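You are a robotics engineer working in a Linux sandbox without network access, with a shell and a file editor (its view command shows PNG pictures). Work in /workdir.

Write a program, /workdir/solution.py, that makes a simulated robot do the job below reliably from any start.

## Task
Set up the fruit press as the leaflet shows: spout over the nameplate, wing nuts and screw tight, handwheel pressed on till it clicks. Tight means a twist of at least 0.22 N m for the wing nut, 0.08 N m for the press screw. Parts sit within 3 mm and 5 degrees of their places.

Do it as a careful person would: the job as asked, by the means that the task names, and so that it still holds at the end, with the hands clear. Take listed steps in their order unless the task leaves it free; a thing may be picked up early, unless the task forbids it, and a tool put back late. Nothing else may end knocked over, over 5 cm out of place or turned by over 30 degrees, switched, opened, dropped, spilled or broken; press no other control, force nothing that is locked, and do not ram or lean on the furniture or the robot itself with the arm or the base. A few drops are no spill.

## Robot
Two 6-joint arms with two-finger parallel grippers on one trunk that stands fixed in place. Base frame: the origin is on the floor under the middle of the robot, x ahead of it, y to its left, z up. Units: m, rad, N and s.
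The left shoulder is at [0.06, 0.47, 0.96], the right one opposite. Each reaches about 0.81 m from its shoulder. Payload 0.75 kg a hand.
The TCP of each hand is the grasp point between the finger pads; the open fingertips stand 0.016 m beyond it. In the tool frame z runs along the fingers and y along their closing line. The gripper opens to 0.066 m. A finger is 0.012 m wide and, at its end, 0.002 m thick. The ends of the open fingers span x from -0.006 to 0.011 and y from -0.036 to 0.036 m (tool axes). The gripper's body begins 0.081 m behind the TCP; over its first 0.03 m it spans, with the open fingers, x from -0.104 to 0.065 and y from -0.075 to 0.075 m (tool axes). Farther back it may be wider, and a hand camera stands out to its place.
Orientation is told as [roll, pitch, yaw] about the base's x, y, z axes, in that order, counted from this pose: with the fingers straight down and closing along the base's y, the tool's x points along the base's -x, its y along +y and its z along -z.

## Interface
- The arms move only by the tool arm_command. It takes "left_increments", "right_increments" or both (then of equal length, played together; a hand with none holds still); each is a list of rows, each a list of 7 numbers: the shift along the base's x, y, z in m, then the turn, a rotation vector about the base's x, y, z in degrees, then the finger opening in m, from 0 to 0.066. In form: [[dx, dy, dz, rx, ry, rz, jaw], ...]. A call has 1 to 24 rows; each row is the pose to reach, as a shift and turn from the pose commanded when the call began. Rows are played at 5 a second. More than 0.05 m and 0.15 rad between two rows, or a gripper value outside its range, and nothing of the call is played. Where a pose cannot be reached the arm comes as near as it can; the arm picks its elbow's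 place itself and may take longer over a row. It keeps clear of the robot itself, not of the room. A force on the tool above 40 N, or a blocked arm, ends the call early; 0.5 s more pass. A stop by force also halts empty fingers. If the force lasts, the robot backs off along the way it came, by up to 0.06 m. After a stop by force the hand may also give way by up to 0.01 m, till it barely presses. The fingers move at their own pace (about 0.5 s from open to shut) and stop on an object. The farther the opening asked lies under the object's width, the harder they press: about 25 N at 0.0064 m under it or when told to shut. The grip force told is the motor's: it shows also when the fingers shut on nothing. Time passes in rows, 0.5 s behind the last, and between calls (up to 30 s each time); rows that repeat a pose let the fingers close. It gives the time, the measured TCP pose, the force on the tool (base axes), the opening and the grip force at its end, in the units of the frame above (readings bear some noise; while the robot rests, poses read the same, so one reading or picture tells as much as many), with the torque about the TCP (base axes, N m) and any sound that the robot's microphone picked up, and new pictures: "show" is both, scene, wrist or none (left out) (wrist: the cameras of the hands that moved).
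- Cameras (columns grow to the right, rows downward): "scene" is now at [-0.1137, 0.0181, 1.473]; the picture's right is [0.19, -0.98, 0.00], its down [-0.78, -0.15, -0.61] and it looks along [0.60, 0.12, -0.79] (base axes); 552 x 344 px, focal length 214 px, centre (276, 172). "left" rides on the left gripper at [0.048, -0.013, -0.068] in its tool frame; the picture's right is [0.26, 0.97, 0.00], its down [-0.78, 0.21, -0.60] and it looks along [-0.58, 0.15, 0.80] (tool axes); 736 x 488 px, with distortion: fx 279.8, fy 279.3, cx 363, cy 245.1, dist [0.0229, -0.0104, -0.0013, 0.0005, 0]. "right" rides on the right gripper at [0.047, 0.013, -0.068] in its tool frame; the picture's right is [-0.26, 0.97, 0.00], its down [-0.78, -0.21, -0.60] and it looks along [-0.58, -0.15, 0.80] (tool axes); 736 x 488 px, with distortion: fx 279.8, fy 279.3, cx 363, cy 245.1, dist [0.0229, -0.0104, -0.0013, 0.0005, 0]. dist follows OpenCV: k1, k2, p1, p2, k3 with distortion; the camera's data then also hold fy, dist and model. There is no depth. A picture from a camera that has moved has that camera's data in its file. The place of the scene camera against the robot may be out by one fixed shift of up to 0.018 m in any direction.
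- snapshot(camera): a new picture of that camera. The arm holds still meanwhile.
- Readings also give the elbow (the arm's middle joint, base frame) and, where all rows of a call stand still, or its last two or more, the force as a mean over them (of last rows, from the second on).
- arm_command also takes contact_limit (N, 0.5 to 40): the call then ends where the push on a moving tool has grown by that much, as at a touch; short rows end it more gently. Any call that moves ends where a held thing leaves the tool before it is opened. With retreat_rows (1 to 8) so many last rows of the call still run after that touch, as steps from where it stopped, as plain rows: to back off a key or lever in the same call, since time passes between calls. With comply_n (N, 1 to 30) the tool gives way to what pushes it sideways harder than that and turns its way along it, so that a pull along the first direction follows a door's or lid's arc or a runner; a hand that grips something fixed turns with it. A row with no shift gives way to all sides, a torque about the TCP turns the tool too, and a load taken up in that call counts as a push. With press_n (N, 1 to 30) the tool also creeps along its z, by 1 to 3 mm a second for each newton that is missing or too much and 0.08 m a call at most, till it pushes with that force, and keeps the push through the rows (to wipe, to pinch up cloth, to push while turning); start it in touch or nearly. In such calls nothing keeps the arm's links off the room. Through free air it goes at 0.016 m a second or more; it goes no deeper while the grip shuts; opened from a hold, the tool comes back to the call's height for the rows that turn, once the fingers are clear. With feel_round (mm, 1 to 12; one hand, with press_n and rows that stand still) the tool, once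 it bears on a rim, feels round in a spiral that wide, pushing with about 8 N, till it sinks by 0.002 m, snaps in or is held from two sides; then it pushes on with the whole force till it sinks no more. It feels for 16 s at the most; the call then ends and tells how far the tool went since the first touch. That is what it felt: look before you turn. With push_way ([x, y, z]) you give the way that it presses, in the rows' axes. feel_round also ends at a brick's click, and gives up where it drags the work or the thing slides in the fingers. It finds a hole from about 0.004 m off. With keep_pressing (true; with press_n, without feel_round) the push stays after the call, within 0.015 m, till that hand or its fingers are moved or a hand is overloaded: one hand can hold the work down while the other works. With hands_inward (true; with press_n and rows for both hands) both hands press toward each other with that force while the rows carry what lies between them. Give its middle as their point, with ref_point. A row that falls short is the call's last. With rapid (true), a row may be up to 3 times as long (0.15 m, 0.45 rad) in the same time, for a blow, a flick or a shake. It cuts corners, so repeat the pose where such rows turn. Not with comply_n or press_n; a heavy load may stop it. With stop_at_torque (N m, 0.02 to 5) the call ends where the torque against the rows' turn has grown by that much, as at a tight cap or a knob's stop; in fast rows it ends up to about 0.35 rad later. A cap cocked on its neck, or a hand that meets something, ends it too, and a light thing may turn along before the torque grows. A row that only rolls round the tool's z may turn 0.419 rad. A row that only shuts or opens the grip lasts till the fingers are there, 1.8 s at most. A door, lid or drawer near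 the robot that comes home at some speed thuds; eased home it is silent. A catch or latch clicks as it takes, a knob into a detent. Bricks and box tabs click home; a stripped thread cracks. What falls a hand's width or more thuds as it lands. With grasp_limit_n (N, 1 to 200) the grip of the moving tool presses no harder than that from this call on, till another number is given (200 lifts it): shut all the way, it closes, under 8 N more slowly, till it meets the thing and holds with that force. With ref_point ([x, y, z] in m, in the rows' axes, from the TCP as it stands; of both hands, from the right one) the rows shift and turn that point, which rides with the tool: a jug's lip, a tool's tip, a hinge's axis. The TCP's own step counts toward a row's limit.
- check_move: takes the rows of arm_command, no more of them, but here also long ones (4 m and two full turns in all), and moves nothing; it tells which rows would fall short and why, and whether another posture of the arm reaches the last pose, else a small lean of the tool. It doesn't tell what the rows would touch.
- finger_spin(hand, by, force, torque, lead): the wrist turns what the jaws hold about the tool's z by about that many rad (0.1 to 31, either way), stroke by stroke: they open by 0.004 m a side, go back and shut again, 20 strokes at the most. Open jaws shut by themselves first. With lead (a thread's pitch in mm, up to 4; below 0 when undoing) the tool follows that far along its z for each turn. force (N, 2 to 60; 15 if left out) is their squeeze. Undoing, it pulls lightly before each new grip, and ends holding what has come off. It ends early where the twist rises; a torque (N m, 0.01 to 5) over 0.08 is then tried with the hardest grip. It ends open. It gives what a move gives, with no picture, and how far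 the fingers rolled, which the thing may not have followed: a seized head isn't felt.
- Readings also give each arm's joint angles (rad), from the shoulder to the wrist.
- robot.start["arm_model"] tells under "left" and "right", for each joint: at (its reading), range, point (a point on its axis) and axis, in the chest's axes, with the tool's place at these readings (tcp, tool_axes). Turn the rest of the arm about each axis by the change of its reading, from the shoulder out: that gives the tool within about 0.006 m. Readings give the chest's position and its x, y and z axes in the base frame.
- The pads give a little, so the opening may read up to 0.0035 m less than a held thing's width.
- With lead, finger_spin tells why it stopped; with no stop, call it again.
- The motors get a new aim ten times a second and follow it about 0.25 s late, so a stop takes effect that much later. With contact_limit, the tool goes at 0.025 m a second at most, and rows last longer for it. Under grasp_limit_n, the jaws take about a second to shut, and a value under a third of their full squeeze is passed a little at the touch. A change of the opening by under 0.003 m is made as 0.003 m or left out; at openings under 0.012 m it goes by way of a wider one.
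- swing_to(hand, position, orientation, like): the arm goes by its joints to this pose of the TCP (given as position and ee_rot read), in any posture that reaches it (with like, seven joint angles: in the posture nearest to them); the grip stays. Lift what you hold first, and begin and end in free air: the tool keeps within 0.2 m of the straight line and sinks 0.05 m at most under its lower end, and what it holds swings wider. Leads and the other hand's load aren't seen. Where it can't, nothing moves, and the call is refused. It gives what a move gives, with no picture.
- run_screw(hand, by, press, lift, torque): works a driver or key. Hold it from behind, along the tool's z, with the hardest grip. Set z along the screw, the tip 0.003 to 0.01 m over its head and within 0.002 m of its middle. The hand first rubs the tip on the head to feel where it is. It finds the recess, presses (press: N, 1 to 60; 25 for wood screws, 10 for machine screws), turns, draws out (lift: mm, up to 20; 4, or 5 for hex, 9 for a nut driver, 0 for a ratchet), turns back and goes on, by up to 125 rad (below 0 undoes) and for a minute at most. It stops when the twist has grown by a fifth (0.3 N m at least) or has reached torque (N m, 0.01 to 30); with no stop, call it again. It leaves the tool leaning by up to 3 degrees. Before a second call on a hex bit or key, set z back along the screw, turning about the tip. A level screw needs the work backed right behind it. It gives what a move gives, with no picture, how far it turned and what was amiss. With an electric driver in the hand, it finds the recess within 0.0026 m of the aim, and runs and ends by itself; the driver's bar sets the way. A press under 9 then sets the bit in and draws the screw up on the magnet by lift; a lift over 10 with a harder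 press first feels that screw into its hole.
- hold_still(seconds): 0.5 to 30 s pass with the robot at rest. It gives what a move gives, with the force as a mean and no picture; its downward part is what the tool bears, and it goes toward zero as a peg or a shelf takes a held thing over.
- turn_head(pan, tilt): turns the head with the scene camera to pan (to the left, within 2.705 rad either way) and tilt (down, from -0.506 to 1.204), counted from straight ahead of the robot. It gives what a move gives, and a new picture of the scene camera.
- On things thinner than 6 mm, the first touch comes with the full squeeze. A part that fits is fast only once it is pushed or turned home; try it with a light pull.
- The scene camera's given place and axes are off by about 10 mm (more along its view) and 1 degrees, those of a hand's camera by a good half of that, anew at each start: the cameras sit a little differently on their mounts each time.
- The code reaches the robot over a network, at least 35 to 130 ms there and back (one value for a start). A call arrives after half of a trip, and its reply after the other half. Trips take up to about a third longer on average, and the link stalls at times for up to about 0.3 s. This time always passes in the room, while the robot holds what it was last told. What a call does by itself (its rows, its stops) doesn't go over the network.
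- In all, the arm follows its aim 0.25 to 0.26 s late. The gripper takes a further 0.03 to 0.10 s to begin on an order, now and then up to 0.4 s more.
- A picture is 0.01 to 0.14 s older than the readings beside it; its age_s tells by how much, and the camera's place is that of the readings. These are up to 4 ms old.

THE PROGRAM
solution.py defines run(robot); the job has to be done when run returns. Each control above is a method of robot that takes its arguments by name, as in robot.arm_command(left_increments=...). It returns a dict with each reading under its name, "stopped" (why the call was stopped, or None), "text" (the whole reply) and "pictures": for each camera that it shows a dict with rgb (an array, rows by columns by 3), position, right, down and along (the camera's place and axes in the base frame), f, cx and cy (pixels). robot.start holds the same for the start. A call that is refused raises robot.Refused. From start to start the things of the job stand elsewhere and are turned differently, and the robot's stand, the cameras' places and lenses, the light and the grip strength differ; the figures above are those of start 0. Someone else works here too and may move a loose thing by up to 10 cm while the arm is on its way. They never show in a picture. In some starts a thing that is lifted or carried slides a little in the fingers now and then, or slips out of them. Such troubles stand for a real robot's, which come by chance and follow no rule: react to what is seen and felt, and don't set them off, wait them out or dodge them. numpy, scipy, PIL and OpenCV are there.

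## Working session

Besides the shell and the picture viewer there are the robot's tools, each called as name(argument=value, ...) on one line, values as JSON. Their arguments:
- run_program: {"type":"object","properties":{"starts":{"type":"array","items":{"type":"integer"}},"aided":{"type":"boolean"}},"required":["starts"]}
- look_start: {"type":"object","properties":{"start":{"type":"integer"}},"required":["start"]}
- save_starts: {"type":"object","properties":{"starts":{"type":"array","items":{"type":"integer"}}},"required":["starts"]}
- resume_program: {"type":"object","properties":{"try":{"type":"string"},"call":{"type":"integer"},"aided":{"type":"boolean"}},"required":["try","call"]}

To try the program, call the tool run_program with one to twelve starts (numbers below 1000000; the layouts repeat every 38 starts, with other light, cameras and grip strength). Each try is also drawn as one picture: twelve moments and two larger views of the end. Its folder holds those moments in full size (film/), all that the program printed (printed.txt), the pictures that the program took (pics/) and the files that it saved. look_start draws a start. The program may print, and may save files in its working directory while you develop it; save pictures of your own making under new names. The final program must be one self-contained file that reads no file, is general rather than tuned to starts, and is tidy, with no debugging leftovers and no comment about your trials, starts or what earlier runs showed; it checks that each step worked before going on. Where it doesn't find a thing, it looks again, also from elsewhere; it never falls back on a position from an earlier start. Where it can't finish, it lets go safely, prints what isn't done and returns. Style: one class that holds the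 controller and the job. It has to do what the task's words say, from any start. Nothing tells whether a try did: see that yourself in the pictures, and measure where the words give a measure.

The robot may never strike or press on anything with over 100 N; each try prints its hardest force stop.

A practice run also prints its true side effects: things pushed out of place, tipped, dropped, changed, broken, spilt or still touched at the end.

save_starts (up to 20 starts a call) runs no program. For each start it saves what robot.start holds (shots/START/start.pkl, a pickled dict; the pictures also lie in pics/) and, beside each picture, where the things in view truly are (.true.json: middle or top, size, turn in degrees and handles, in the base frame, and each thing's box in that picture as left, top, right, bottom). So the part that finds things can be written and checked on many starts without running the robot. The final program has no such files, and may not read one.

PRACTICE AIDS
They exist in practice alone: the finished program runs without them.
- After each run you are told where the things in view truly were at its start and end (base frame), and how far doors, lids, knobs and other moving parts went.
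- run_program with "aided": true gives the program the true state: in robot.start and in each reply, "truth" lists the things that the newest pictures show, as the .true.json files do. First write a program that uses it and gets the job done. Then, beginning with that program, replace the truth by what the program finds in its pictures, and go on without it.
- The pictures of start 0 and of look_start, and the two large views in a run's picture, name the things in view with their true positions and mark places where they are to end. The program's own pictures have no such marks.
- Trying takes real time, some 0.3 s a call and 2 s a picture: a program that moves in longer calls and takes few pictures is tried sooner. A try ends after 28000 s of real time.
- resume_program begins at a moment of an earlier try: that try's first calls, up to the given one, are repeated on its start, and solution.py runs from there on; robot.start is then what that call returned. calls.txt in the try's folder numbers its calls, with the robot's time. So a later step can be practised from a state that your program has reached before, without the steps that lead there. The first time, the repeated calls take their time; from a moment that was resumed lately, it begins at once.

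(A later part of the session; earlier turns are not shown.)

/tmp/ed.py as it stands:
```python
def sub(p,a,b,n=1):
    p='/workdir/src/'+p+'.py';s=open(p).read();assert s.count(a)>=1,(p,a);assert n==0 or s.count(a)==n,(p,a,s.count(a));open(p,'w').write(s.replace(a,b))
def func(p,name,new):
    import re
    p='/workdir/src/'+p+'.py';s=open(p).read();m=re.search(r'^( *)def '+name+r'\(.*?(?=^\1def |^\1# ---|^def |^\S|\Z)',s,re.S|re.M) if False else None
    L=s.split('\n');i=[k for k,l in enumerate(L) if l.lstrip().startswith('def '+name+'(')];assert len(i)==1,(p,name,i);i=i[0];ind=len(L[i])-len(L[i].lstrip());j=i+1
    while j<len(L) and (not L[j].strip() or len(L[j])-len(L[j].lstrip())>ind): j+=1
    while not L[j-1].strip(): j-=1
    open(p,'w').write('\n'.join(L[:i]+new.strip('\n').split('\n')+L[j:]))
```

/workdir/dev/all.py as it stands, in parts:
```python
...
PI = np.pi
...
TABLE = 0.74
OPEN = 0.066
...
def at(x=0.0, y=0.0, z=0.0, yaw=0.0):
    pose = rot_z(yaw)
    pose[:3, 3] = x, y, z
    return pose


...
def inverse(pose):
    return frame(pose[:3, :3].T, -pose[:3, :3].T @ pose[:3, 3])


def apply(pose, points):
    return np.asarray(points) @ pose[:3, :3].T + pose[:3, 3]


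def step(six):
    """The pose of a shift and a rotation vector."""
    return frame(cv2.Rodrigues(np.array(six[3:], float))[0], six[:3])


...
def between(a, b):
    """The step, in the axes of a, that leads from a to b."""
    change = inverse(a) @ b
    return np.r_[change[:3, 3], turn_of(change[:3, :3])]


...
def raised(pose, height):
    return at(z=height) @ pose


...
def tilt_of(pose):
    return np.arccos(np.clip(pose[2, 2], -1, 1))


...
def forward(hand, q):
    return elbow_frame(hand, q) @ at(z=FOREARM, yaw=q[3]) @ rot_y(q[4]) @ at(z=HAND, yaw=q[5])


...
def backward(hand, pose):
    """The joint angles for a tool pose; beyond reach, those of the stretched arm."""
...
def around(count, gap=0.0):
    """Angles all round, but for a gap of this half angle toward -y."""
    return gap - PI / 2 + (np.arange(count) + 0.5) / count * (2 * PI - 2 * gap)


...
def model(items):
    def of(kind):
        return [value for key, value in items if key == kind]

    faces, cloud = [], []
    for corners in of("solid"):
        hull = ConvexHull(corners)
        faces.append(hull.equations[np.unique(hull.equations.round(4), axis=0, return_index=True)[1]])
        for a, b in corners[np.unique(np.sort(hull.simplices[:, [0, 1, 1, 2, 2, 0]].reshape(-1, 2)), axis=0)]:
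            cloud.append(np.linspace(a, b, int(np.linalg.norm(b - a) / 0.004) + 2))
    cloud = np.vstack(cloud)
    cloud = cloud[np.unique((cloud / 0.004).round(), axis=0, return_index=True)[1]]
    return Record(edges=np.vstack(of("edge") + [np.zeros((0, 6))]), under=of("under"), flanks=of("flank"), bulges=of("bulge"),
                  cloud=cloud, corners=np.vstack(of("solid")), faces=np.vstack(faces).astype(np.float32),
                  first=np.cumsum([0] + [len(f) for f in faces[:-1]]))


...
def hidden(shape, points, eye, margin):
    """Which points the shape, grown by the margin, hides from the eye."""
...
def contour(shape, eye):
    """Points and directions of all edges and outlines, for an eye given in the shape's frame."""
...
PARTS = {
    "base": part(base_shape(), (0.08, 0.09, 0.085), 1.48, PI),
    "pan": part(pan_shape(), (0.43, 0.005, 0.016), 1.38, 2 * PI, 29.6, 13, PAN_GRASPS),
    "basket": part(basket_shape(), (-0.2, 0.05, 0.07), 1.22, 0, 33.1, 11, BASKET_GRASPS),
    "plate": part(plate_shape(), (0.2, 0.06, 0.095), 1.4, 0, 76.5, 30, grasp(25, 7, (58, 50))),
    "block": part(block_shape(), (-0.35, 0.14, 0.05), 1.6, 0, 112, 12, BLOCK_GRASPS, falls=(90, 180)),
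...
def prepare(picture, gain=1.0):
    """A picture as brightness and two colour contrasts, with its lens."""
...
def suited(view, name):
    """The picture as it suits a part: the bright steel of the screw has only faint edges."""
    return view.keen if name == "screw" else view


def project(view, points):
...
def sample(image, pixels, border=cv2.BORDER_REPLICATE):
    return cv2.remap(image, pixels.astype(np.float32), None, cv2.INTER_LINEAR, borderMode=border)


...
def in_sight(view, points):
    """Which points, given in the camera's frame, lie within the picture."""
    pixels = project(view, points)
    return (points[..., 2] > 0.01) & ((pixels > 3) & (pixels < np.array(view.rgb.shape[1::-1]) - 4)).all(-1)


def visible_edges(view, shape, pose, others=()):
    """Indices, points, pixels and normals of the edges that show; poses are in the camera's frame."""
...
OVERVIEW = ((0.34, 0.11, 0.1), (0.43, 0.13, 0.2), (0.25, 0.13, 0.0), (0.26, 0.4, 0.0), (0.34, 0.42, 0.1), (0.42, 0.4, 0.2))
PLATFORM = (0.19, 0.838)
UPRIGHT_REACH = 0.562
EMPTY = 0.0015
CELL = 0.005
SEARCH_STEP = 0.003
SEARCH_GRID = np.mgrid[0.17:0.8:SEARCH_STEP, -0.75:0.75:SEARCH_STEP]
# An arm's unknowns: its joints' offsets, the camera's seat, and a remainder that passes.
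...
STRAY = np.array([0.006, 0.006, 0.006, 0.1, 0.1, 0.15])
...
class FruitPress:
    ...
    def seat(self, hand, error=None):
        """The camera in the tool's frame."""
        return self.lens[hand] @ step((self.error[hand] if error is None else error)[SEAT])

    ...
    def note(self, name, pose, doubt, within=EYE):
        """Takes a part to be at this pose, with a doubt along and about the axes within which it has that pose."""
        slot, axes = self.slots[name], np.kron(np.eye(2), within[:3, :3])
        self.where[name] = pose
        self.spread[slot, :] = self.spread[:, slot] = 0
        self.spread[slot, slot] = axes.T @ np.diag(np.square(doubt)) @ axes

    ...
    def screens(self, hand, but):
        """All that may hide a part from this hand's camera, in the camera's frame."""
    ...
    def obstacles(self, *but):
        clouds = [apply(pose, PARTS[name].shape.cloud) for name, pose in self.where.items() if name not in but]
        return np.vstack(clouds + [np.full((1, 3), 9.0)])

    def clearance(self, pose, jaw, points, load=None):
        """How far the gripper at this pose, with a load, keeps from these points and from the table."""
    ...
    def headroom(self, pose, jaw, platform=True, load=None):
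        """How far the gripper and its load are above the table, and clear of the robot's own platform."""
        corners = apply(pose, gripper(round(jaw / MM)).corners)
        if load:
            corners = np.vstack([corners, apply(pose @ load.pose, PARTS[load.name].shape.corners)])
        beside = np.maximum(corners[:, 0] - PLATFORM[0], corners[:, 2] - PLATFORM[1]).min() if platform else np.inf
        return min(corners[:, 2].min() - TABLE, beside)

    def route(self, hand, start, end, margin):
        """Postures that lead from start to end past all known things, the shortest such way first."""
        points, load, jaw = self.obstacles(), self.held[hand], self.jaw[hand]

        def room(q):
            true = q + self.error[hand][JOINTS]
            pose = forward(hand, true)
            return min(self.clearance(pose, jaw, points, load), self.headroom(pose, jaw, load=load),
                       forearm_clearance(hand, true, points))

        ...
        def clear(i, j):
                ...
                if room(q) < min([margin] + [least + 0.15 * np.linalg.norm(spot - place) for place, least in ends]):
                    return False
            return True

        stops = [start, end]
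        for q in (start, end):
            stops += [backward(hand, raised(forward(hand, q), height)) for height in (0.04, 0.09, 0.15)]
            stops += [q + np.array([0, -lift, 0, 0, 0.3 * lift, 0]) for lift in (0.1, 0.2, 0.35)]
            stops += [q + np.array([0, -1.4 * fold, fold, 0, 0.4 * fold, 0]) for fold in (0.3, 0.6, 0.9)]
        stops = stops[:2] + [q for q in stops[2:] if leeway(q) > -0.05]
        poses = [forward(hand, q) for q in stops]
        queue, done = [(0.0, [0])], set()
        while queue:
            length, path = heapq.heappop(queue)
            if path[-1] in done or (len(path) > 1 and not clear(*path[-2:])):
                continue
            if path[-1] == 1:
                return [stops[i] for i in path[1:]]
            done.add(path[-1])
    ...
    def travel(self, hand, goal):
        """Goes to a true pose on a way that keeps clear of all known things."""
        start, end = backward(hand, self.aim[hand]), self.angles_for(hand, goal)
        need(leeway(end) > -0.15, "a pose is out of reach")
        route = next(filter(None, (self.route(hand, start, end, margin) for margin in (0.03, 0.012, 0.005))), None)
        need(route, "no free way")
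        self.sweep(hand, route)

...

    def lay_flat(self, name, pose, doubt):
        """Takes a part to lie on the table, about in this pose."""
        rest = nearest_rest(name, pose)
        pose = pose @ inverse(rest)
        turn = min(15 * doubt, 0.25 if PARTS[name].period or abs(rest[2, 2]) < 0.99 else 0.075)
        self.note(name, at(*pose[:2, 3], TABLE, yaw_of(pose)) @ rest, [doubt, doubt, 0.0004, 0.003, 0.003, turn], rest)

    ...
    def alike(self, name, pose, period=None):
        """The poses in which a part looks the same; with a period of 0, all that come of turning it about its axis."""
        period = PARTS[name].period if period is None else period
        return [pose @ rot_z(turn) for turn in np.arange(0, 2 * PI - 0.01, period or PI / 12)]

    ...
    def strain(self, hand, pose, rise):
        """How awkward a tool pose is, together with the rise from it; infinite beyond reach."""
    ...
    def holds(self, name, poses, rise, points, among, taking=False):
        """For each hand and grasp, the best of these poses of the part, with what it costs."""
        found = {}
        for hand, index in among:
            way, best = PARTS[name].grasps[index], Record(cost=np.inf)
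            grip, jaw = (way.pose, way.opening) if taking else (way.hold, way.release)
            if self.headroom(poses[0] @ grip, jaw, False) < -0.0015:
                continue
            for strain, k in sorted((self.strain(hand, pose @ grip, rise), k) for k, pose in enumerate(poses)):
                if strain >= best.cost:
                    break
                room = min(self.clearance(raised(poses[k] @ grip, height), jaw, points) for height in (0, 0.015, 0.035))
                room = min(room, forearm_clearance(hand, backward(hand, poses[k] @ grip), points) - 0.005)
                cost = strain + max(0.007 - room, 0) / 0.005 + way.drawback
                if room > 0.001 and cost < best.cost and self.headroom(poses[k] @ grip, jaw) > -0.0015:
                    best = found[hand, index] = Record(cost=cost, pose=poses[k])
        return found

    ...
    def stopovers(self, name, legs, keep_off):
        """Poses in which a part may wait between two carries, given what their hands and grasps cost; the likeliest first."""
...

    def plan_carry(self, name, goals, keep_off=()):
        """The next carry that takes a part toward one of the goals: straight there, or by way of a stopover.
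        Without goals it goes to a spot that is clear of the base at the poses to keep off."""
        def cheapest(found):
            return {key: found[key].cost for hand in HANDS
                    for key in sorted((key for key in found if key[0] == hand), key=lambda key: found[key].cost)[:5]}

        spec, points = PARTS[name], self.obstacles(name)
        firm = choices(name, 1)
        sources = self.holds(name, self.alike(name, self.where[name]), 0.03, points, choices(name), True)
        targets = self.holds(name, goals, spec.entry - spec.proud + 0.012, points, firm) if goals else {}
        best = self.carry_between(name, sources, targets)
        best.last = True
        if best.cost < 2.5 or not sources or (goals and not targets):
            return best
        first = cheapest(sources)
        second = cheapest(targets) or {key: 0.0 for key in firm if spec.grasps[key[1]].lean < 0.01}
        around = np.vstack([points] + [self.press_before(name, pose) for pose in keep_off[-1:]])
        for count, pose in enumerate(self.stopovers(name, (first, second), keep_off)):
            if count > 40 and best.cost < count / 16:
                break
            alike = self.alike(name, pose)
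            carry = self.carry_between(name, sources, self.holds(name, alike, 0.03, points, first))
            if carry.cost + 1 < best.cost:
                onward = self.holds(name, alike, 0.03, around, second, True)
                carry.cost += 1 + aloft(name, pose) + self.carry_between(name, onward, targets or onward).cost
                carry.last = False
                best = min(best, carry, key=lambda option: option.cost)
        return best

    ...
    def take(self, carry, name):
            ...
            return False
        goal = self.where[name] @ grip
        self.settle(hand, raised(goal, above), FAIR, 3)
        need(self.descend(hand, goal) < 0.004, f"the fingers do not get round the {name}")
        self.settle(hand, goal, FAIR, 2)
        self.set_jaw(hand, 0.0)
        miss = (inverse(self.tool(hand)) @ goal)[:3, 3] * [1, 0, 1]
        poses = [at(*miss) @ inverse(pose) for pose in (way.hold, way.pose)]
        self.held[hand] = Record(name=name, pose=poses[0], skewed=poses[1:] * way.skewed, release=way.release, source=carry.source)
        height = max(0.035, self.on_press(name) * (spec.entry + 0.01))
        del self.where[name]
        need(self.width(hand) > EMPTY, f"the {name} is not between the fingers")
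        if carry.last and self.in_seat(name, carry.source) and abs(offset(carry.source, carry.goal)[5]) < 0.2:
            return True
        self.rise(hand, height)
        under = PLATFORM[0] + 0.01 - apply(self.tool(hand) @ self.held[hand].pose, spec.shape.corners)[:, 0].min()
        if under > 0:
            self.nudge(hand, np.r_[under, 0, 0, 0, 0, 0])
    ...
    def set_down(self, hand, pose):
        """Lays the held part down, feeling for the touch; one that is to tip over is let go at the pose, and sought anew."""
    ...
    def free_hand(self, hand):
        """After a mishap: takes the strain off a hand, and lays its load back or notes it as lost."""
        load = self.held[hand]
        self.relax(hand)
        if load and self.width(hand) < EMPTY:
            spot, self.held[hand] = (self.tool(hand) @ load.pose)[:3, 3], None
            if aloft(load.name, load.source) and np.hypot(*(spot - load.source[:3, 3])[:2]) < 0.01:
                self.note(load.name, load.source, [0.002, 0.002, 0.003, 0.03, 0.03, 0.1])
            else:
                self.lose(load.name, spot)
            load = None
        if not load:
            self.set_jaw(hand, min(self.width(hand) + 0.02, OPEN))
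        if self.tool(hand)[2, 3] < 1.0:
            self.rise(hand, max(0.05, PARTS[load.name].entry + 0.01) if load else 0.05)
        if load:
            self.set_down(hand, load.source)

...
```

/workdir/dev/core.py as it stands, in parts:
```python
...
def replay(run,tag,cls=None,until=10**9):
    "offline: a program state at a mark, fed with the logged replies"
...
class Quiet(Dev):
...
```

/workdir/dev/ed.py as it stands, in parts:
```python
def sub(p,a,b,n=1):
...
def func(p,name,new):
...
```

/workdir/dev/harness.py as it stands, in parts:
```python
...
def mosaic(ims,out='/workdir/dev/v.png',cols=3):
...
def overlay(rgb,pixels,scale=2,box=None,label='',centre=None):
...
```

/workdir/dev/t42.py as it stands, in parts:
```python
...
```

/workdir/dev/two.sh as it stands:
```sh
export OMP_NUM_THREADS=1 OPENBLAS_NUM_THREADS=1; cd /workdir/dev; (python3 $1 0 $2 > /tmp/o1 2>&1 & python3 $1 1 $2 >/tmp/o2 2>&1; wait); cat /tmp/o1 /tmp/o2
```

```bash
cd /workdir/dev; python3 - <<'EOF'
from ed import *
sub('e_ctl','''        """Postures that lead from start to end past all known things, the shortest such way first."""''','''        """The shortest way of postures from start to end past all known things; with a narrow margin it may sidestep."""''')
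sub('e_ctl','''            stops += [q + np.array([0, -1.4 * fold, fold, 0, 0.4 * fold, 0]) for fold in (0.3, 0.6, 0.9)]
''','''            stops += [q + np.array([0, -1.4 * fold, fold, 0, 0.4 * fold, 0]) for fold in (0.3, 0.6, 0.9)]
            stops += [backward(hand, sidestep @ forward(hand, q)) for sidestep in SIDESTEPS if margin < 0.01]
''')
sub('e_ctl','for margin in (0.03, 0.012, 0.005))','for margin in (0.03, 0.012, 0.006, 0.0))')
sub('d_const','PLATFORM = (0.19, 0.838)\n','SIDESTEPS = [at(0.035 * np.cos(a), 0.035 * np.sin(a), z) for a in np.arange(6) * PI / 3 for z in (0.02, 0.12)]\nPLATFORM = (0.19, 0.838)\n')
sub('f_skill','for height in (0, 0.015, 0.035))','for height in (0, 0.015, 0.035, 0.06))')
sub('f_skill','release=way.release, source=carry.source)','release=way.release,\n                                 source=carry.source, returned=False)')
sub('f_skill','''    def plan_carry(self''','''    def spare_pose(self, hand):
        """A free place on the table to which a hand can bring its load as it holds it."""
        load, points = self.held[hand], self.obstacles()
        for spot in self.stopovers(load.name, [{(hand, 0): 0.0}], ()):
            for pose in self.alike(load.name, spot):
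                tool = pose @ inverse(load.pose)
                if self.strain(hand, tool, 0.04) < np.inf and self.clearance(tool, OPEN, points) > 0.015:
                    return pose
        return load.source

    def plan_carry(self''')
sub('g_job','''        if load:
            self.set_down(hand, load.source)''','''        if load:
            pose, load.returned = self.spare_pose(hand) if load.returned else load.source, True
            self.set_down(hand, pose)''')
sub('g_job','lays its load back or notes it as lost.','lays its load back, or else aside, or notes it as lost.')
EOF
cat >> t42.py <<'EOF'
for dy in (0,-.005,-.01,-.015,-.02):
    s=replay('040_start243','nut2t');s.error['right']*=0
    for n in s.fitted+['base']: s.where[n]=at(0,dy)@s.where[n]
    G=raised(T,-.035);s.held['right']=Record(name='screw',pose=inverse(G)@s.where['screw'],source=s.where.pop('screw'));s.jaw['right']=0
    a,b=backward('right',raised(T,.2)),backward('right',raised(T,.005))
    for m in (.03,.012,.006,0):
        t=time.time();r=s.route('right',a,b,m);print(dy,m,r and [forward('right',q)[:3,3].round(3) for q in r],round(time.time()-t,1))
        if r: break
t=time.time();print(s.spare_pose('right')[:3,3],time.time()-t)
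EOF
python3 t42.py | tail -22; cat /tmp/o1 /tmp/o2 | grep -E "^3"
```

```text
0.135 0.05 0.164
0.145 0.05 0.1728
0.155 0.05 0.1816
0.165 0.05 0.1906
0.175 0.05 0.1997
0.185 0.05 0.2088
0.195 0.05 0.218
0 0.03 None 1.7
0 0.012 [array([ 0.341, -0.409,  0.884]), array([ 0.41 , -0.353,  0.797])] 0.3
-0.005 0.03 None 1.6
-0.005 0.012 None 1.2
-0.005 0.006 [array([ 0.393, -0.384,  0.917]), array([ 0.41 , -0.353,  0.797])] 0.9
-0.01 0.03 None 1.5
-0.01 0.012 None 1.7
-0.01 0.006 [array([ 0.428, -0.384,  0.917]), array([ 0.41 , -0.353,  0.797])] 1.1
-0.015 0.03 None 1.5
-0.015 0.012 None 1.5
-0.015 0.006 [array([ 0.393, -0.384,  0.817]), array([ 0.41 , -0.353,  0.797])] 1.3
-0.02 0.03 None 1.4
-0.02 0.012 None 2.1
-0.02 0.006 [array([ 0.428, -0.384,  0.817]), array([ 0.41 , -0.353,  0.797])] 0.9
[ 0.5704 -0.5757  0.7447] 0.06567168235778809
305 331 95
314 401 105
304 823 181
```

```bash
cd /workdir/dev; cat >> t42.py <<'EOF'
SIDESTEPS.clear()
for dy in (0,-.005,-.01,-.015):
    s=replay('040_start243','nut2t');s.error['right']*=0
    for n in s.fitted+['base']: s.where[n]=at(0,dy)@s.where[n]
    G=raised(T,-.035);s.held['right']=Record(name='screw',pose=inverse(G)@s.where['screw'],source=s.where.pop('screw'));s.jaw['right']=0
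    print('old',dy,s.route('right',a,b,.005) is not None)
EOF
python3 t42.py | tail -4; sleep 420; cat /tmp/o1 /tmp/o2 | grep -E "^3"
```

```text
old 0 True
old -0.005 True
old -0.01 True
old -0.015 False
305 331 95
314 401 105
323 331 123
317 301 103
329 261 93
310 401 109
304 823 181
312 1151 311
```

```bash
cd /workdir/dev; cat /tmp/o1 /tmp/o2 | grep -E "^3"; pgrep -af t43; ls ../data/lost | cut -c1-3 | uniq -c; diff -r ../src ../data/src044 | head -60
```

```text
305 331 95
314 401 105
323 331 123
317 301 103
329 261 93
310 401 109
304 823 181
312 1151 311
320 1045 277
336 1050 175
307 381 97
326 401 129
    102 304
     53 305
     57 307
     52 310
    134 312
     54 314
     51 317
    217 320
     56 323
     53 326
     54 329
     83 336
diff -r ../src/d_const.py ../data/src044/d_const.py
19d18
< SIDESTEPS = [at(0.035 * np.cos(a), 0.035 * np.sin(a), z) for a in np.arange(6) * PI / 3 for z in (0.02, 0.12)]
diff -r ../src/e_ctl.py ../data/src044/e_ctl.py
330c330
<         """The shortest way of postures from start to end past all known things; with a narrow margin it may sidestep."""
---
>         """Postures that lead from start to end past all known things, the shortest such way first."""
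356d355
<             stops += [backward(hand, sidestep @ forward(hand, q)) for sidestep in SIDESTEPS if margin < 0.01]
376c375
<         route = next(filter(None, (self.route(hand, start, end, margin) for margin in (0.03, 0.012, 0.006, 0.0))), None)
---
>         route = next(filter(None, (self.route(hand, start, end, margin) for margin in (0.03, 0.012, 0.005))), None)
diff -r ../src/f_skill.py ../data/src044/f_skill.py
34c34
<                 room = min(self.clearance(raised(poses[k] @ grip, height), jaw, points) for height in (0, 0.015, 0.035, 0.06))
---
>                 room = min(self.clearance(raised(poses[k] @ grip, height), jaw, points) for height in (0, 0.015, 0.035))
80,89d79
<     def spare_pose(self, hand):
<         """A free place on the table to which a hand can bring its load as it holds it."""
<         load, points = self.held[hand], self.obstacles()
<         for spot in self.stopovers(load.name, [{(hand, 0): 0.0}], ()):
<             for pose in self.alike(load.name, spot):
<                 tool = pose @ inverse(load.pose)
<                 if self.strain(hand, tool, 0.04) < np.inf and self.clearance(tool, OPEN, points) > 0.015:
<                     return pose
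<         return load.source
< 
217,218c207
<         self.held[hand] = Record(name=name, pose=poses[0], skewed=poses[1:] * way.skewed, release=way.release,
<                                  source=carry.source, returned=False)
---
>         self.held[hand] = Record(name=name, pose=poses[0], skewed=poses[1:] * way.skewed, release=way.release, source=carry.source)
diff -r ../src/g_job.py ../data/src044/g_job.py
230c230
<         """After a mishap: takes the strain off a hand, and lays its load back, or else aside, or notes it as lost."""
---
>         """After a mishap: takes the strain off a hand, and lays its load back or notes it as lost."""
245,246c245
<             pose, load.returned = self.spare_pose(hand) if load.returned else load.source, True
<             self.set_down(hand, pose)
---
>             self.set_down(hand, load.source)
```

```bash
cd /workdir/dev; cat > lostlib.py <<'EOF'
import sys;sys.path.insert(0,'/workdir/dev')
from core import *
def load(f):
    st,hand,rgb,pic,T=pickle.load(open(f,'rb'));s=Quiet.__new__(Quiet);s.__dict__.update(st);s.robot=Record(n=int(f[-8:-4]));s.verbose=False
    rgb=rgb.astype(np.float32);v=prepare({**pic,'rgb':rgb});v.keen=prepare({**pic,'rgb':rgb},2.);return s,hand,v,T
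def files(tag,lo=0,hi=9999): return [f for f in sorted(glob.glob(f'/workdir/data/lost/{tag}_*.pkl')) if lo<=int(f[-8:-4])<=hi]
CASES=[('305',202,'basket'),('314',273,'basket'),('323',199,'basket'),('317',179,'basket'),('329',129,'basket'),('307',255,'bag'),('320',387,'block'),('304',734,'nut2'),('312',837,'nut1'),('310',285,'bag'),('326',277,'bag')]
def shown(v):
    im=v.rgb*(110/v.rgb.mean());return np.clip(im,0,255).astype(np.uint8)
EOF
cat > t44.py <<'EOF'
from lostlib import *
ims=[]
for tag,n,name in CASES:
    for f in files(tag,n)[1:4]:
        s,hand,v,T=load(f);ims.append(overlay(shown(v),np.zeros((0,2)),.55,label=f[-12:-4]+' '+str(list(s.lost))))
mosaic(ims[:18],'/workdir/dev/v.png',3);mosaic(ims[18:],'/workdir/dev/v1.png',3)
EOF
python3 t44.py
```

```text
(no output)
```

View /workdir/dev/v.png

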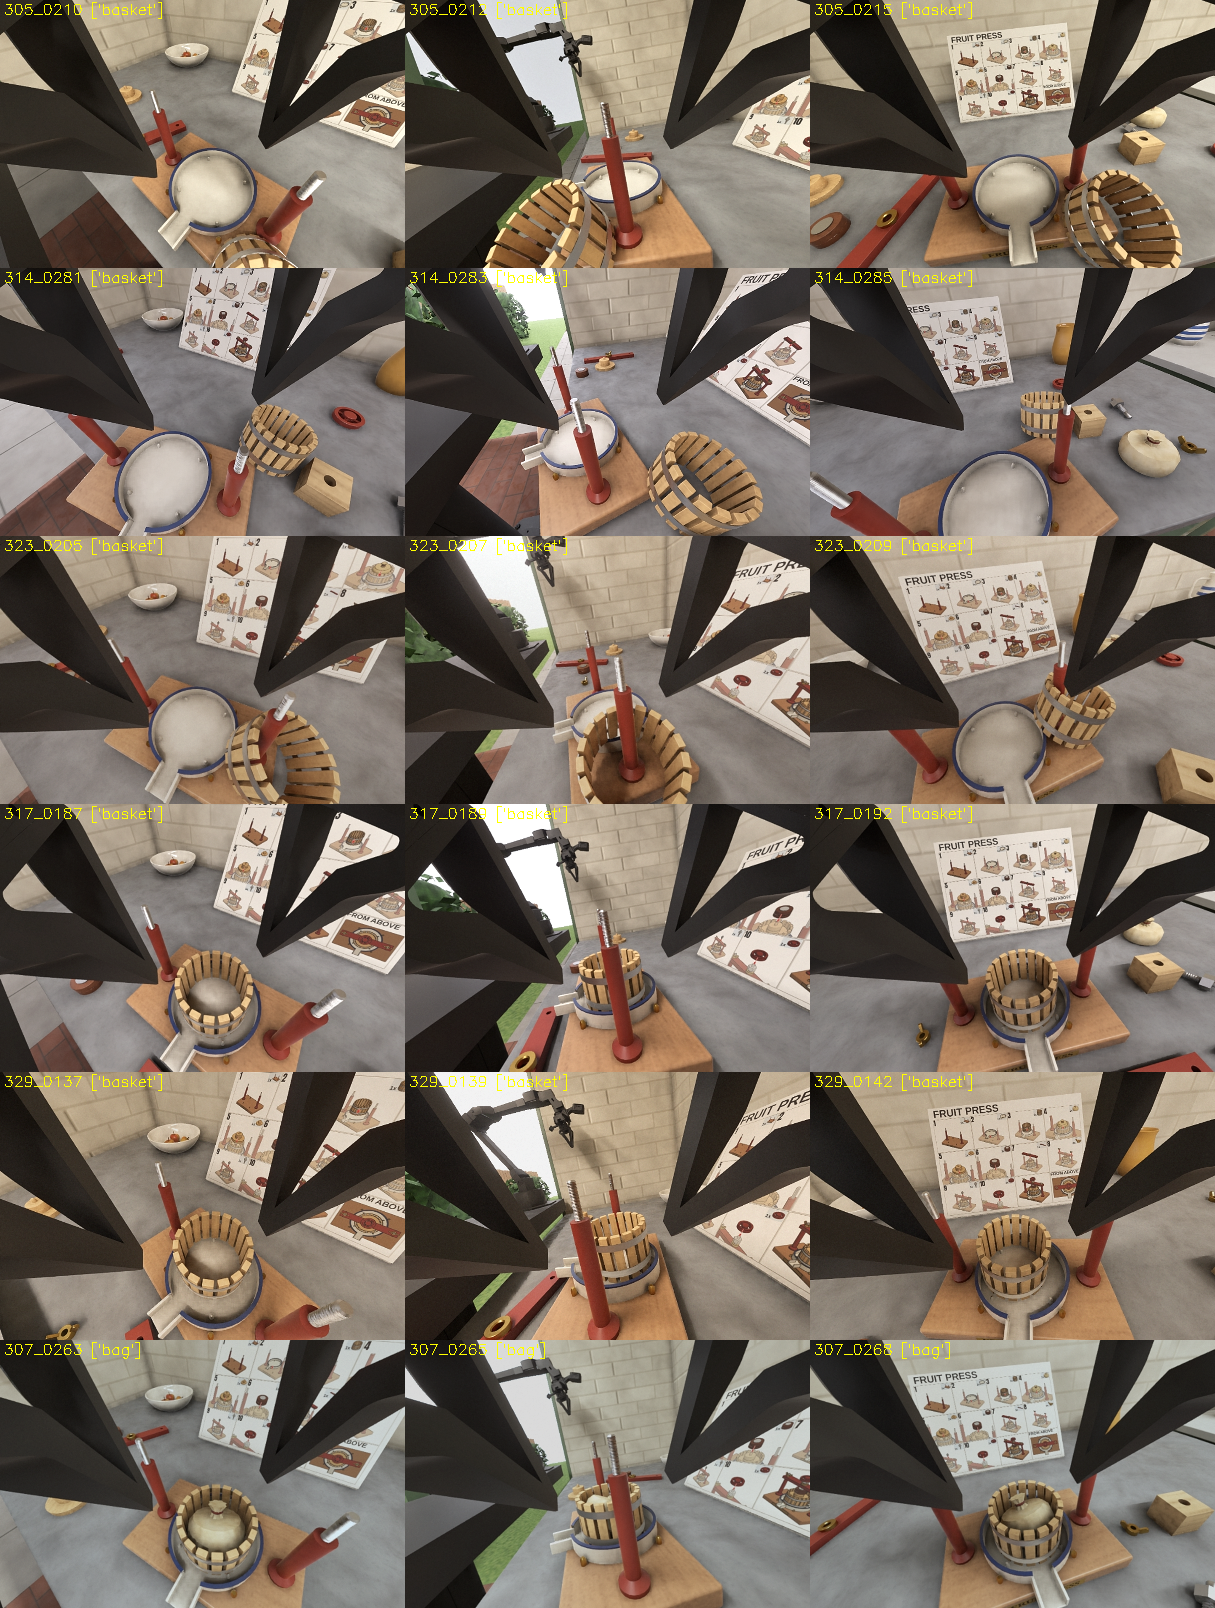

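View /workdir/dev/v1.png

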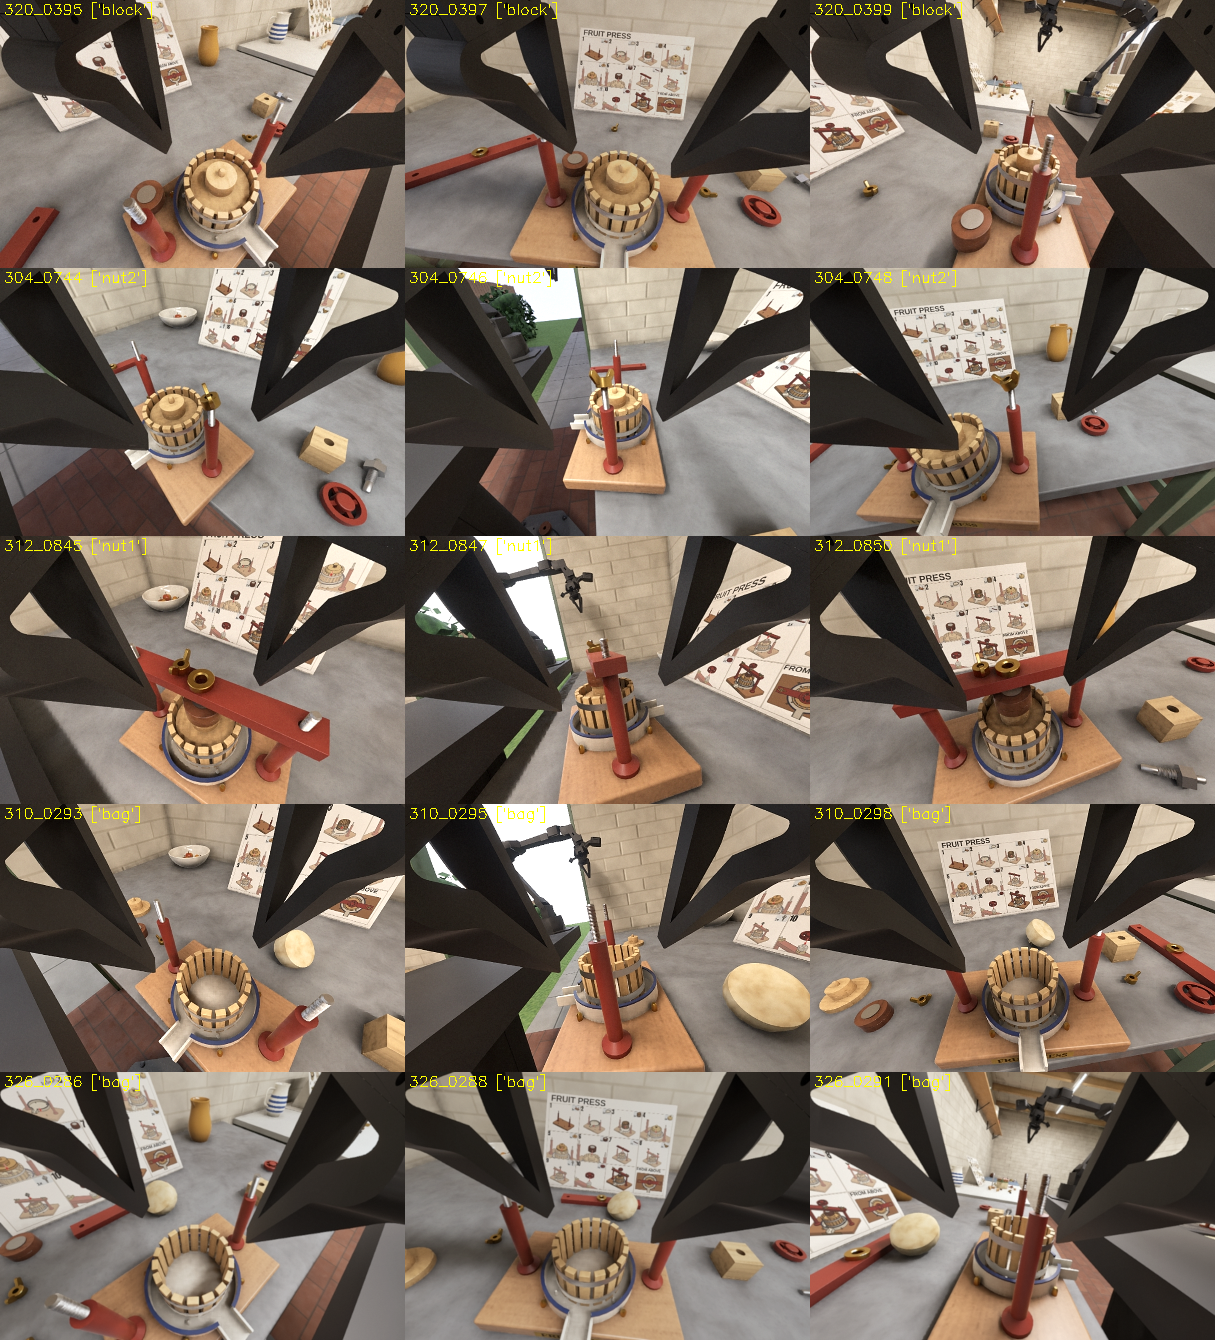

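```bash
cd /workdir/dev; python3 - <<'EOF'
from ed import *
sub('a_geom','cloud=cloud, corners=np.vstack(of("solid")), faces=np.vstack(faces).astype(np.float32),','cloud=cloud, solids=of("solid"), corners=np.vstack(of("solid")), faces=np.vstack(faces).astype(np.float32),')
sub('e_find','''    def lay_flat(self''','''    def relief(self, corner, count):
        """The heights of the table and of the known things, on a square grid from this corner."""
        heights = np.full((count, count), TABLE, np.float32)
        solids = [apply(pose, corners) for name, pose in self.where.items() for corners in PARTS[name].shape.solids]
        for corners in sorted(solids, key=lambda corners: corners[:, 2].max()):
            hull = cv2.convexHull(((corners[:, 1::-1] - corner[::-1]) / PERCH_STEP).round().astype(np.int32))
            cv2.fillConvexPoly(heights, hull, float(corners[:, 2].max()))
        return heights

    def perches(self, name):
        """Where a lost part may have come to rest on or against the known things: for each attitude, the places
        at which it lies about as low as it can."""
        spec, count, margin = PARTS[name], 90, 36
        corner = self.lost[name][:2] - PERCH_STEP * (count / 2 + margin)
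        heights, cloud = self.relief(corner, count + 2 * margin), spec.shape.cloud[::len(spec.shape.cloud) // 300 + 1]
        attitudes = [lean @ at(z=-spec.height / 2, yaw=yaw) @ spec.rest
                     for lean in LEANS for yaw in np.arange(0, max(spec.period, 0.01), PI / 8)]
        levels = np.zeros((len(attitudes), count, count), np.float32)
        for level, attitude in zip(levels, attitudes):
            points = apply(attitude, cloud)
            for (i, j), z in zip((points[:, :2] / PERCH_STEP).round().astype(int) + margin, points[:, 2].tolist()):
                np.maximum(level, heights[i:i + count, j:j + count] - z, out=level)
        resting = (levels < levels.min(0) + 0.003) & (levels.min(0) > TABLE + spec.height / 2 + 0.002)
        return [(attitude, np.c_[corner + PERCH_STEP * (np.argwhere(cells) + margin), level[cells]])
                for attitude, level, cells in zip(attitudes, levels, resting) if cells.any()]

    def perched_guesses(self, hand, view, name):
        """The perches at which a lost part matches the picture best."""
        shape, back, found = PARTS[name].shape, inverse(self.tool(hand) @ self.seat(hand)), []
        grain = cv2.GaussianBlur(suited(view, name).grain, (0, 0), 1.8)
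        for attitude, places in self.perches(name):
            places = places[in_sight(view, apply(back, places))]
            if len(places):
                eye = inverse(back @ at(*places.mean(0)) @ attitude)[:3, 3]
                edges = contour(shape, eye)
                edges = edges[np.isfinite(edges[:, 0])][::len(edges) // 120 + 1]
                edges = edges[~hidden(shape, edges[:, :3], eye, -0.0002)]
                a, b = (project(view, apply(back, places[:, None] + apply(attitude, edges[:, :3] + way * edges[:, 3:])))
                        for way in (0, 1e-3))
                across = 2 * np.arctan2((b - a)[..., 0], (a - b)[..., 1])
                match = (sample(grain, a, cv2.BORDER_CONSTANT) * np.dstack([np.cos(across), np.sin(across)])).sum(2).mean(1)
                found += [(match[k], at(*places[k]) @ attitude) for k in np.argsort(-match)[:3]]
        poses = []
        for _, pose in sorted(found, key=lambda option: -option[0]):
            if len(poses) < 8 and all(np.linalg.norm(between(pose, other)[:3]) > 0.01 for other in poses):
                poses.append(pose)
        return poses

    def lay_flat(self''')
sub('d_const','SEARCH_STEP = 0.003\n','''PERCH_STEP = 0.004
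LEANS = [step([0, 0, 0, 0.11 * k * np.cos(a), 0.11 * k * np.sin(a), 0]) for k in range(7) for a in around(max(6 * k, 1))]
SEARCH_STEP = 0.003
''')
EOF
cat > t45.py <<'EOF'
from lostlib import *
ims=[]
for tag,n,name in CASES[:9][int(sys.argv[1])::2]:
    for f in files(tag,n)[1:4]:
        s,hand,v,T=load(f)
        tr=min([t for t in T if NAMES.get(t['name'])==name.rstrip('12')] or [dict(centre=[0,0,0],tilt=0)],key=lambda t:-t['centre'][2])
        t=time.time();P=s.perched_guesses(hand,v,name);t1=time.time()-t;cam=s.tool(hand)@s.seat(hand);out=[]
        for p in P:
            s.note(name,p,STRAY);fit=s.match(hand,v,name);q=cam@fit.pose
            out.append((round(fit.score+fit.likeness,2),round(fit.share,2),round(1e3*np.linalg.norm(apply(p,[0,0,PARTS[name].height/2])-tr['centre'])),round(1e3*np.linalg.norm(apply(q,[0,0,PARTS[name].height/2])-tr['centre'])),round(np.degrees(tilt_of(q)))))
        print(f[-12:-4],name,tr['tilt'],PARTS[name].sure,round(t1,1),round(time.time()-t,1),[tuple(map(float,o)) for o in out][:8],flush=True)
EOF
sh two.sh t45.py | sed 's/\.0,/,/g;s/\.0)/)/g'
```

```text
305_0210 basket 27 1.22 0.5 1.3 [(1.09, 1, 112, 113, 1), (1.09, 1, 107, 112, 0), (1.01, 1, 106, 114, 9), (0.91, 0.99, 113, 111, 12), (0.93, 0.99, 124, 121, 18), (0.87, 1, 120, 118, 15), (1, 1, 117, 111, 4), (0.95, 1, 124, 113, 4)]
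305_0212 basket 27 1.22 0.5 0.9 [(1.31, 0.91, 247, 245, 10), (1.36, 0.68, 3, 2, 27), (1.68, 0.6, 144, 144, 37), (0.52, 0.64, 284, 289, 39), (1.66, 0.56, 104, 104, 37), (1.33, 0.91, 238, 237, 10), (0.49, 0.71, 283, 282, 25), (0.51, 0.92, 296, 297, 36)]
305_0215 basket 27 1.22 0.5 1.1 [(0.87, 1, 121, 124, 4), (0.9, 1, 127, 123, 9), (0.84, 1, 121, 124, 8), (0.77, 1, 116, 126, 14), (0.69, 0.99, 128, 123, 10), (0.79, 0.99, 131, 124, 9), (0.87, 1, 120, 125, 9), (1.78, 0.96, 133, 143, 27)]
323_0205 basket 21 1.22 0.5 1.2 [(0.91, 0.98, 104, 103, 0), (0.87, 0.98, 99, 103, 0), (0.82, 0.97, 116, 107, 14), (0.94, 0.99, 109, 104, 12), (0.81, 0.94, 113, 110, 18), (0.83, 0.98, 106, 106, 12), (1.46, 0.58, 82, 84, 39), (0.8, 0.98, 112, 102, 6)]
323_0207 basket 21 1.22 0.4 1.0 [(1.45, 0.93, 234, 236, 20), (1.43, 0.93, 232, 233, 20), (0.83, 0.89, 200, 198, 32), (1.21, 0.85, 205, 207, 26), (1.13, 0.92, 222, 220, 21), (0.77, 0.76, 267, 267, 32), (0.89, 0.74, 179, 180, 39), (1.09, 0.73, 238, 240, 22)]
323_0209 basket 21 1.22 0.5 1.1 [(1.74, 0.96, 175, 175, 33), (1.66, 1, 135, 136, 33), (1.6, 1, 156, 156, 33), (1.67, 1, 137, 141, 33), (1.67, 1, 138, 141, 33), (1.77, 0.94, 164, 162, 33), (0.85, 0.98, 126, 129, 3), (0.74, 0.99, 134, 132, 11)]
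329_0137 basket 4 1.22 0.5 1.1 [(1.73, 0.96, 98, 99, 44), (1.76, 0.92, 89, 91, 44), (1.73, 1, 109, 110, 44), (1.73, 1, 118, 119, 44), (0.58, 1, 60, 63, 20), (1.72, 1, 106, 107, 44), (0.65, 1, 11, 9, 7), (1.71, 0.98, 119, 122, 44)]
329_0139 basket 4 1.22 0.5 1.1 [(1.6, 0.75, 218, 225, 34), (1.16, 0.69, 169, 168, 21), (1.08, 0.74, 25, 29, 15), (1.6, 0.68, 134, 134, 43), (1.19, 0.91, 161, 158, 17), (1.62, 0.62, 130, 124, 36), (1.68, 0.61, 203, 210, 34), (1.73, 0.56, 144, 155, 34)]
329_0142 basket 4 1.22 0.5 1.1 [(1.72, 1, 54, 52, 36), (1.75, 0.96, 115, 112, 35), (1.68, 0.98, 91, 87, 35), (1.76, 0.89, 85, 84, 35), (1.73, 0.98, 127, 126, 36), (1.75, 1, 52, 55, 36), (1.78, 0.99, 68, 64, 36), (1.64, 1, 61, 63, 35)]
320_0395 block 0 1.6 0.8 1.3 [(1.83, 0.77, 9, 8, 1), (0.84, 1, 134, 134, 32), (0.77, 1, 138, 138, 27), (1.76, 0.78, 11, 8, 2), (0.92, 1, 148, 145, 42), (0.62, 0.85, 215, 216, 5), (0.86, 0.8, 239, 236, 37), (0.78, 0.84, 207, 214, 24)]
320_0397 block 0 1.6 0.8 1.1 [(1.8, 0.87, 6, 7, 0), (1.67, 0.87, 14, 13, 1), (0.73, 1, 154, 158, 37), (0.87, 1, 148, 148, 32), (0, 0, 91, 93, 39), (0, 0, 87, 85, 38), (0.91, 0.69, 19, 21, 42), (0, 0, 123, 123, 38)]
320_0399 block 0 1.6 0.8 1.1 [(1.85, 1, 9, 8, 1), (0.78, 1, 195, 194, 18), (0.72, 0.77, 182, 182, 50), (0, 0, 238, 238, 32), (1.17, 1, 203, 205, 14), (1.05, 0.85, 187, 188, 46), (0, 0, 224, 227, 25), (0, 0, 251, 251, 32)]
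312_0845 nut1 0 1.38 5.8 6.2 [(0.79, 0.98, 80, 80, 17), (0.81, 0.98, 95, 94, 3), (1.51, 0.93, 4, 4, 1), (0.77, 0.98, 87, 89, 19), (0, 0, 158, 158, 38), (0, 0, 67, 67, 38), (0.59, 1.03, 130, 131, 13), (0.88, 1.08, 127, 128, 22)]
312_0847 nut1 0 1.38 5.9 6.3 [(0, 0, 72, 62, 14), (1.33, 0.33, 4, 5, 7), (1.19, 0.52, 141, 144, 35), (0, 0, 69, 61, 18), (1.45, 0.52, 15, 15, 2), (1.2, 0.51, 74, 71, 23), (0.82, 0.95, 143, 147, 37), (0, 0, 153, 153, 19)]
312_0850 nut1 0 1.38 5.9 6.5 [(0, 0, 51, 51, 32), (0.96, 1, 43, 45, 38), (0.89, 0.97, 47, 46, 42), (0.93, 0.92, 56, 54, 43), (1.06, 0.98, 43, 42, 38), (0.8, 1, 143, 140, 29), (0.74, 1.01, 134, 132, 26), (0.63, 1, 143, 142, 18)]
314_0281 basket 19 1.22 0.5 1.3 [(1.09, 0.97, 181, 185, 0), (0.89, 1.01, 188, 188, 15), (1.1, 0.97, 189, 185, 1), (0.93, 0.97, 183, 185, 6), (1, 1, 185, 183, 10), (0.98, 0.99, 182, 181, 13), (0.86, 0.97, 176, 178, 9), (0.71, 1, 183, 188, 17)]
314_0283 basket 19 1.22 0.5 1.1 [(0.86, 0.86, 137, 146, 2), (0.9, 0.86, 144, 147, 1), (1.76, 0.78, 272, 277, 43), (1.8, 0.73, 260, 268, 43), (0.9, 0.86, 150, 147, 1), (0.76, 0.91, 128, 137, 17), (0.64, 0.96, 10, 3, 19), (1.68, 0.91, 285, 283, 43)]
314_0285 basket 19 1.22 0.5 1.1 [(0.8, 0.8, 213, 212, 15), (1, 0.67, 212, 214, 8), (0.96, 0.78, 217, 211, 13), (0.97, 0.76, 206, 210, 13), (1.01, 0.68, 211, 213, 20), (0.95, 0.67, 222, 218, 10), (0.68, 0.9, 228, 218, 25), (0.76, 0.94, 60, 60, 38)]
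317_0187 basket 0 1.22 0.5 1.2 [(1.37, 1, 3, 3, 0), (1.58, 0.63, 120, 117, 40), (0.46, 1.02, 135, 132, 25), (0.56, 1.01, 23, 16, 3), (0.48, 0.74, 138, 139, 39), (0.46, 1, 57, 55, 23), (0.87, 0.7, 149, 165, 28), (1.72, 0.77, 165, 177, 40)]
317_0189 basket 0 1.22 0.5 1.1 [(1.46, 1, 143, 147, 36), (1.7, 0.99, 154, 156, 36), (1.43, 0.8, 3, 3, 0), (1.53, 0.54, 100, 100, 38), (0.76, 0.8, 185, 182, 24), (0.75, 0.91, 157, 155, 17), (0.76, 0.82, 176, 178, 26), (0.69, 0.89, 40, 41, 20)]
317_0192 basket 0 1.22 0.5 1.1 [(1.84, 0.94, 129, 132, 33), (1.73, 1, 79, 80, 33), (1.74, 1, 90, 90, 33), (1.75, 1, 114, 115, 32), (1.85, 0.94, 133, 136, 32), (1.65, 0.96, 109, 108, 33), (1.84, 0.94, 140, 141, 32), (1.87, 0.91, 107, 112, 33)]
307_0263 bag 32 1.52 0.7 1.6 [(1.02, 1, 72, 72, 8), (1.08, 0.83, 34, 40, 21), (1.21, 0.87, 44, 47, 24), (0.97, 1, 71, 68, 4), (1.06, 1, 61, 68, 0), (0.88, 0.84, 84, 85, 38), (1.07, 0.8, 41, 41, 29), (0.85, 0.91, 82, 82, 38)]
307_0265 bag 32 1.52 0.7 1.3 [(1.09, 0.84, 167, 171, 7), (1.14, 0.71, 139, 129, 9), (0.79, 0.35, 146, 141, 31), (0.17, 0.48, 143, 139, 35), (0.98, 0.84, 173, 171, 11), (0.82, 0.91, 127, 119, 39), (1.26, 0.81, 84, 82, 32), (1.03, 0.66, 136, 134, 28)]
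307_0268 bag 32 1.52 0.7 1.5 [(1.2, 1, 81, 82, 36), (1.44, 1, 81, 104, 32), (1.1, 1, 59, 61, 13), (1.53, 1, 84, 115, 35), (1.1, 1, 78, 73, 5), (0.91, 1, 83, 78, 37), (1.22, 0.72, 38, 44, 7), (1.13, 0.86, 47, 48, 43)]
304_0744 nut2 24 1.38 6.2 6.6 [(0.81, 0.99, 97, 98, 44), (0.69, 1.01, 250, 250, 41), (0, 0, 137, 137, 19), (0, 0, 137, 137, 13), (0.71, 0.72, 126, 125, 30), (0.82, 1.01, 144, 141, 17), (1, 0.98, 137, 135, 30), (0.68, 0.99, 248, 250, 41)]
304_0746 nut2 24 1.38 5.3 5.9 [(1.12, 0.67, 94, 95, 32), (0.95, 0.89, 170, 167, 38), (0.97, 0.7, 97, 98, 40), (0, 0, 200, 200, 25), (0.91, 0.89, 87, 81, 37), (0.91, 0.93, 180, 178, 36), (0.77, 0.98, 136, 136, 33), (0.98, 0.66, 130, 131, 47)]
304_0748 nut2 24 1.38 5.9 6.5 [(1.1, 1, 247, 246, 40), (0.89, 0.99, 253, 254, 42), (1.11, 1.01, 251, 247, 39), (1.09, 1, 248, 249, 41), (0.9, 1, 254, 254, 34), (1.14, 0.97, 243, 244, 44), (1.48, 1, 13, 7, 24), (0.76, 0.98, 144, 144, 36)]
```

```bash
cd /workdir/dev; cat > t46.py <<'EOF'
from lostlib import *
ims=[]
for f,name in (('305_0215','basket'),('314_0283','basket'),('323_0209','basket'),('329_0142','basket'),('317_0192','basket'),('307_0268','bag')):
    s,hand,v,T=load(f'/workdir/data/lost/{f}.pkl');tr=[t for t in T if NAMES.get(t['name'])==name][0];spec=PARTS[name]
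    best=min(((np.linalg.norm(p-tr['centre'],axis=1).min()+.05*abs(tilt_of(a)-np.radians(tr['tilt'])),k,a,p) for k,(a,p) in enumerate(s.perches(name))))
    pose=at(*best[3][np.linalg.norm(best[3]-tr['centre'],axis=1).argmin()])@best[2]
    s.note(name,pose,STRAY);fit=s.match(hand,v,name);print(f,round(best[0],4),fit.score,fit.likeness,fit.share,fit.count)
    px=visible_edges(v,spec.shape,fit.pose,s.screens(hand,name))[2]
    ims.append(overlay(shown(v),px,2,(500,440),f))
mosaic(ims)
EOF
python3 t46.py
```

```text
305_0215 0.0033 0.7740458 0.5732637607945248 0.847953216374269 145
314_0283 0.0032 0.22403824 0.15189124506292276 0.9775280898876404 174
323_0209 0.0085 0.73340666 0.5362338954073553 0.691358024691358 112
329_0142 0.0066 0.7557386 0.4713482036695135 1.0 174
317_0192 0.0026 0.73912907 0.44006598880662473 1.0 174
307_0268 0.0117 0.73036104 0.3837592700664059 0.504950495049505 51
```

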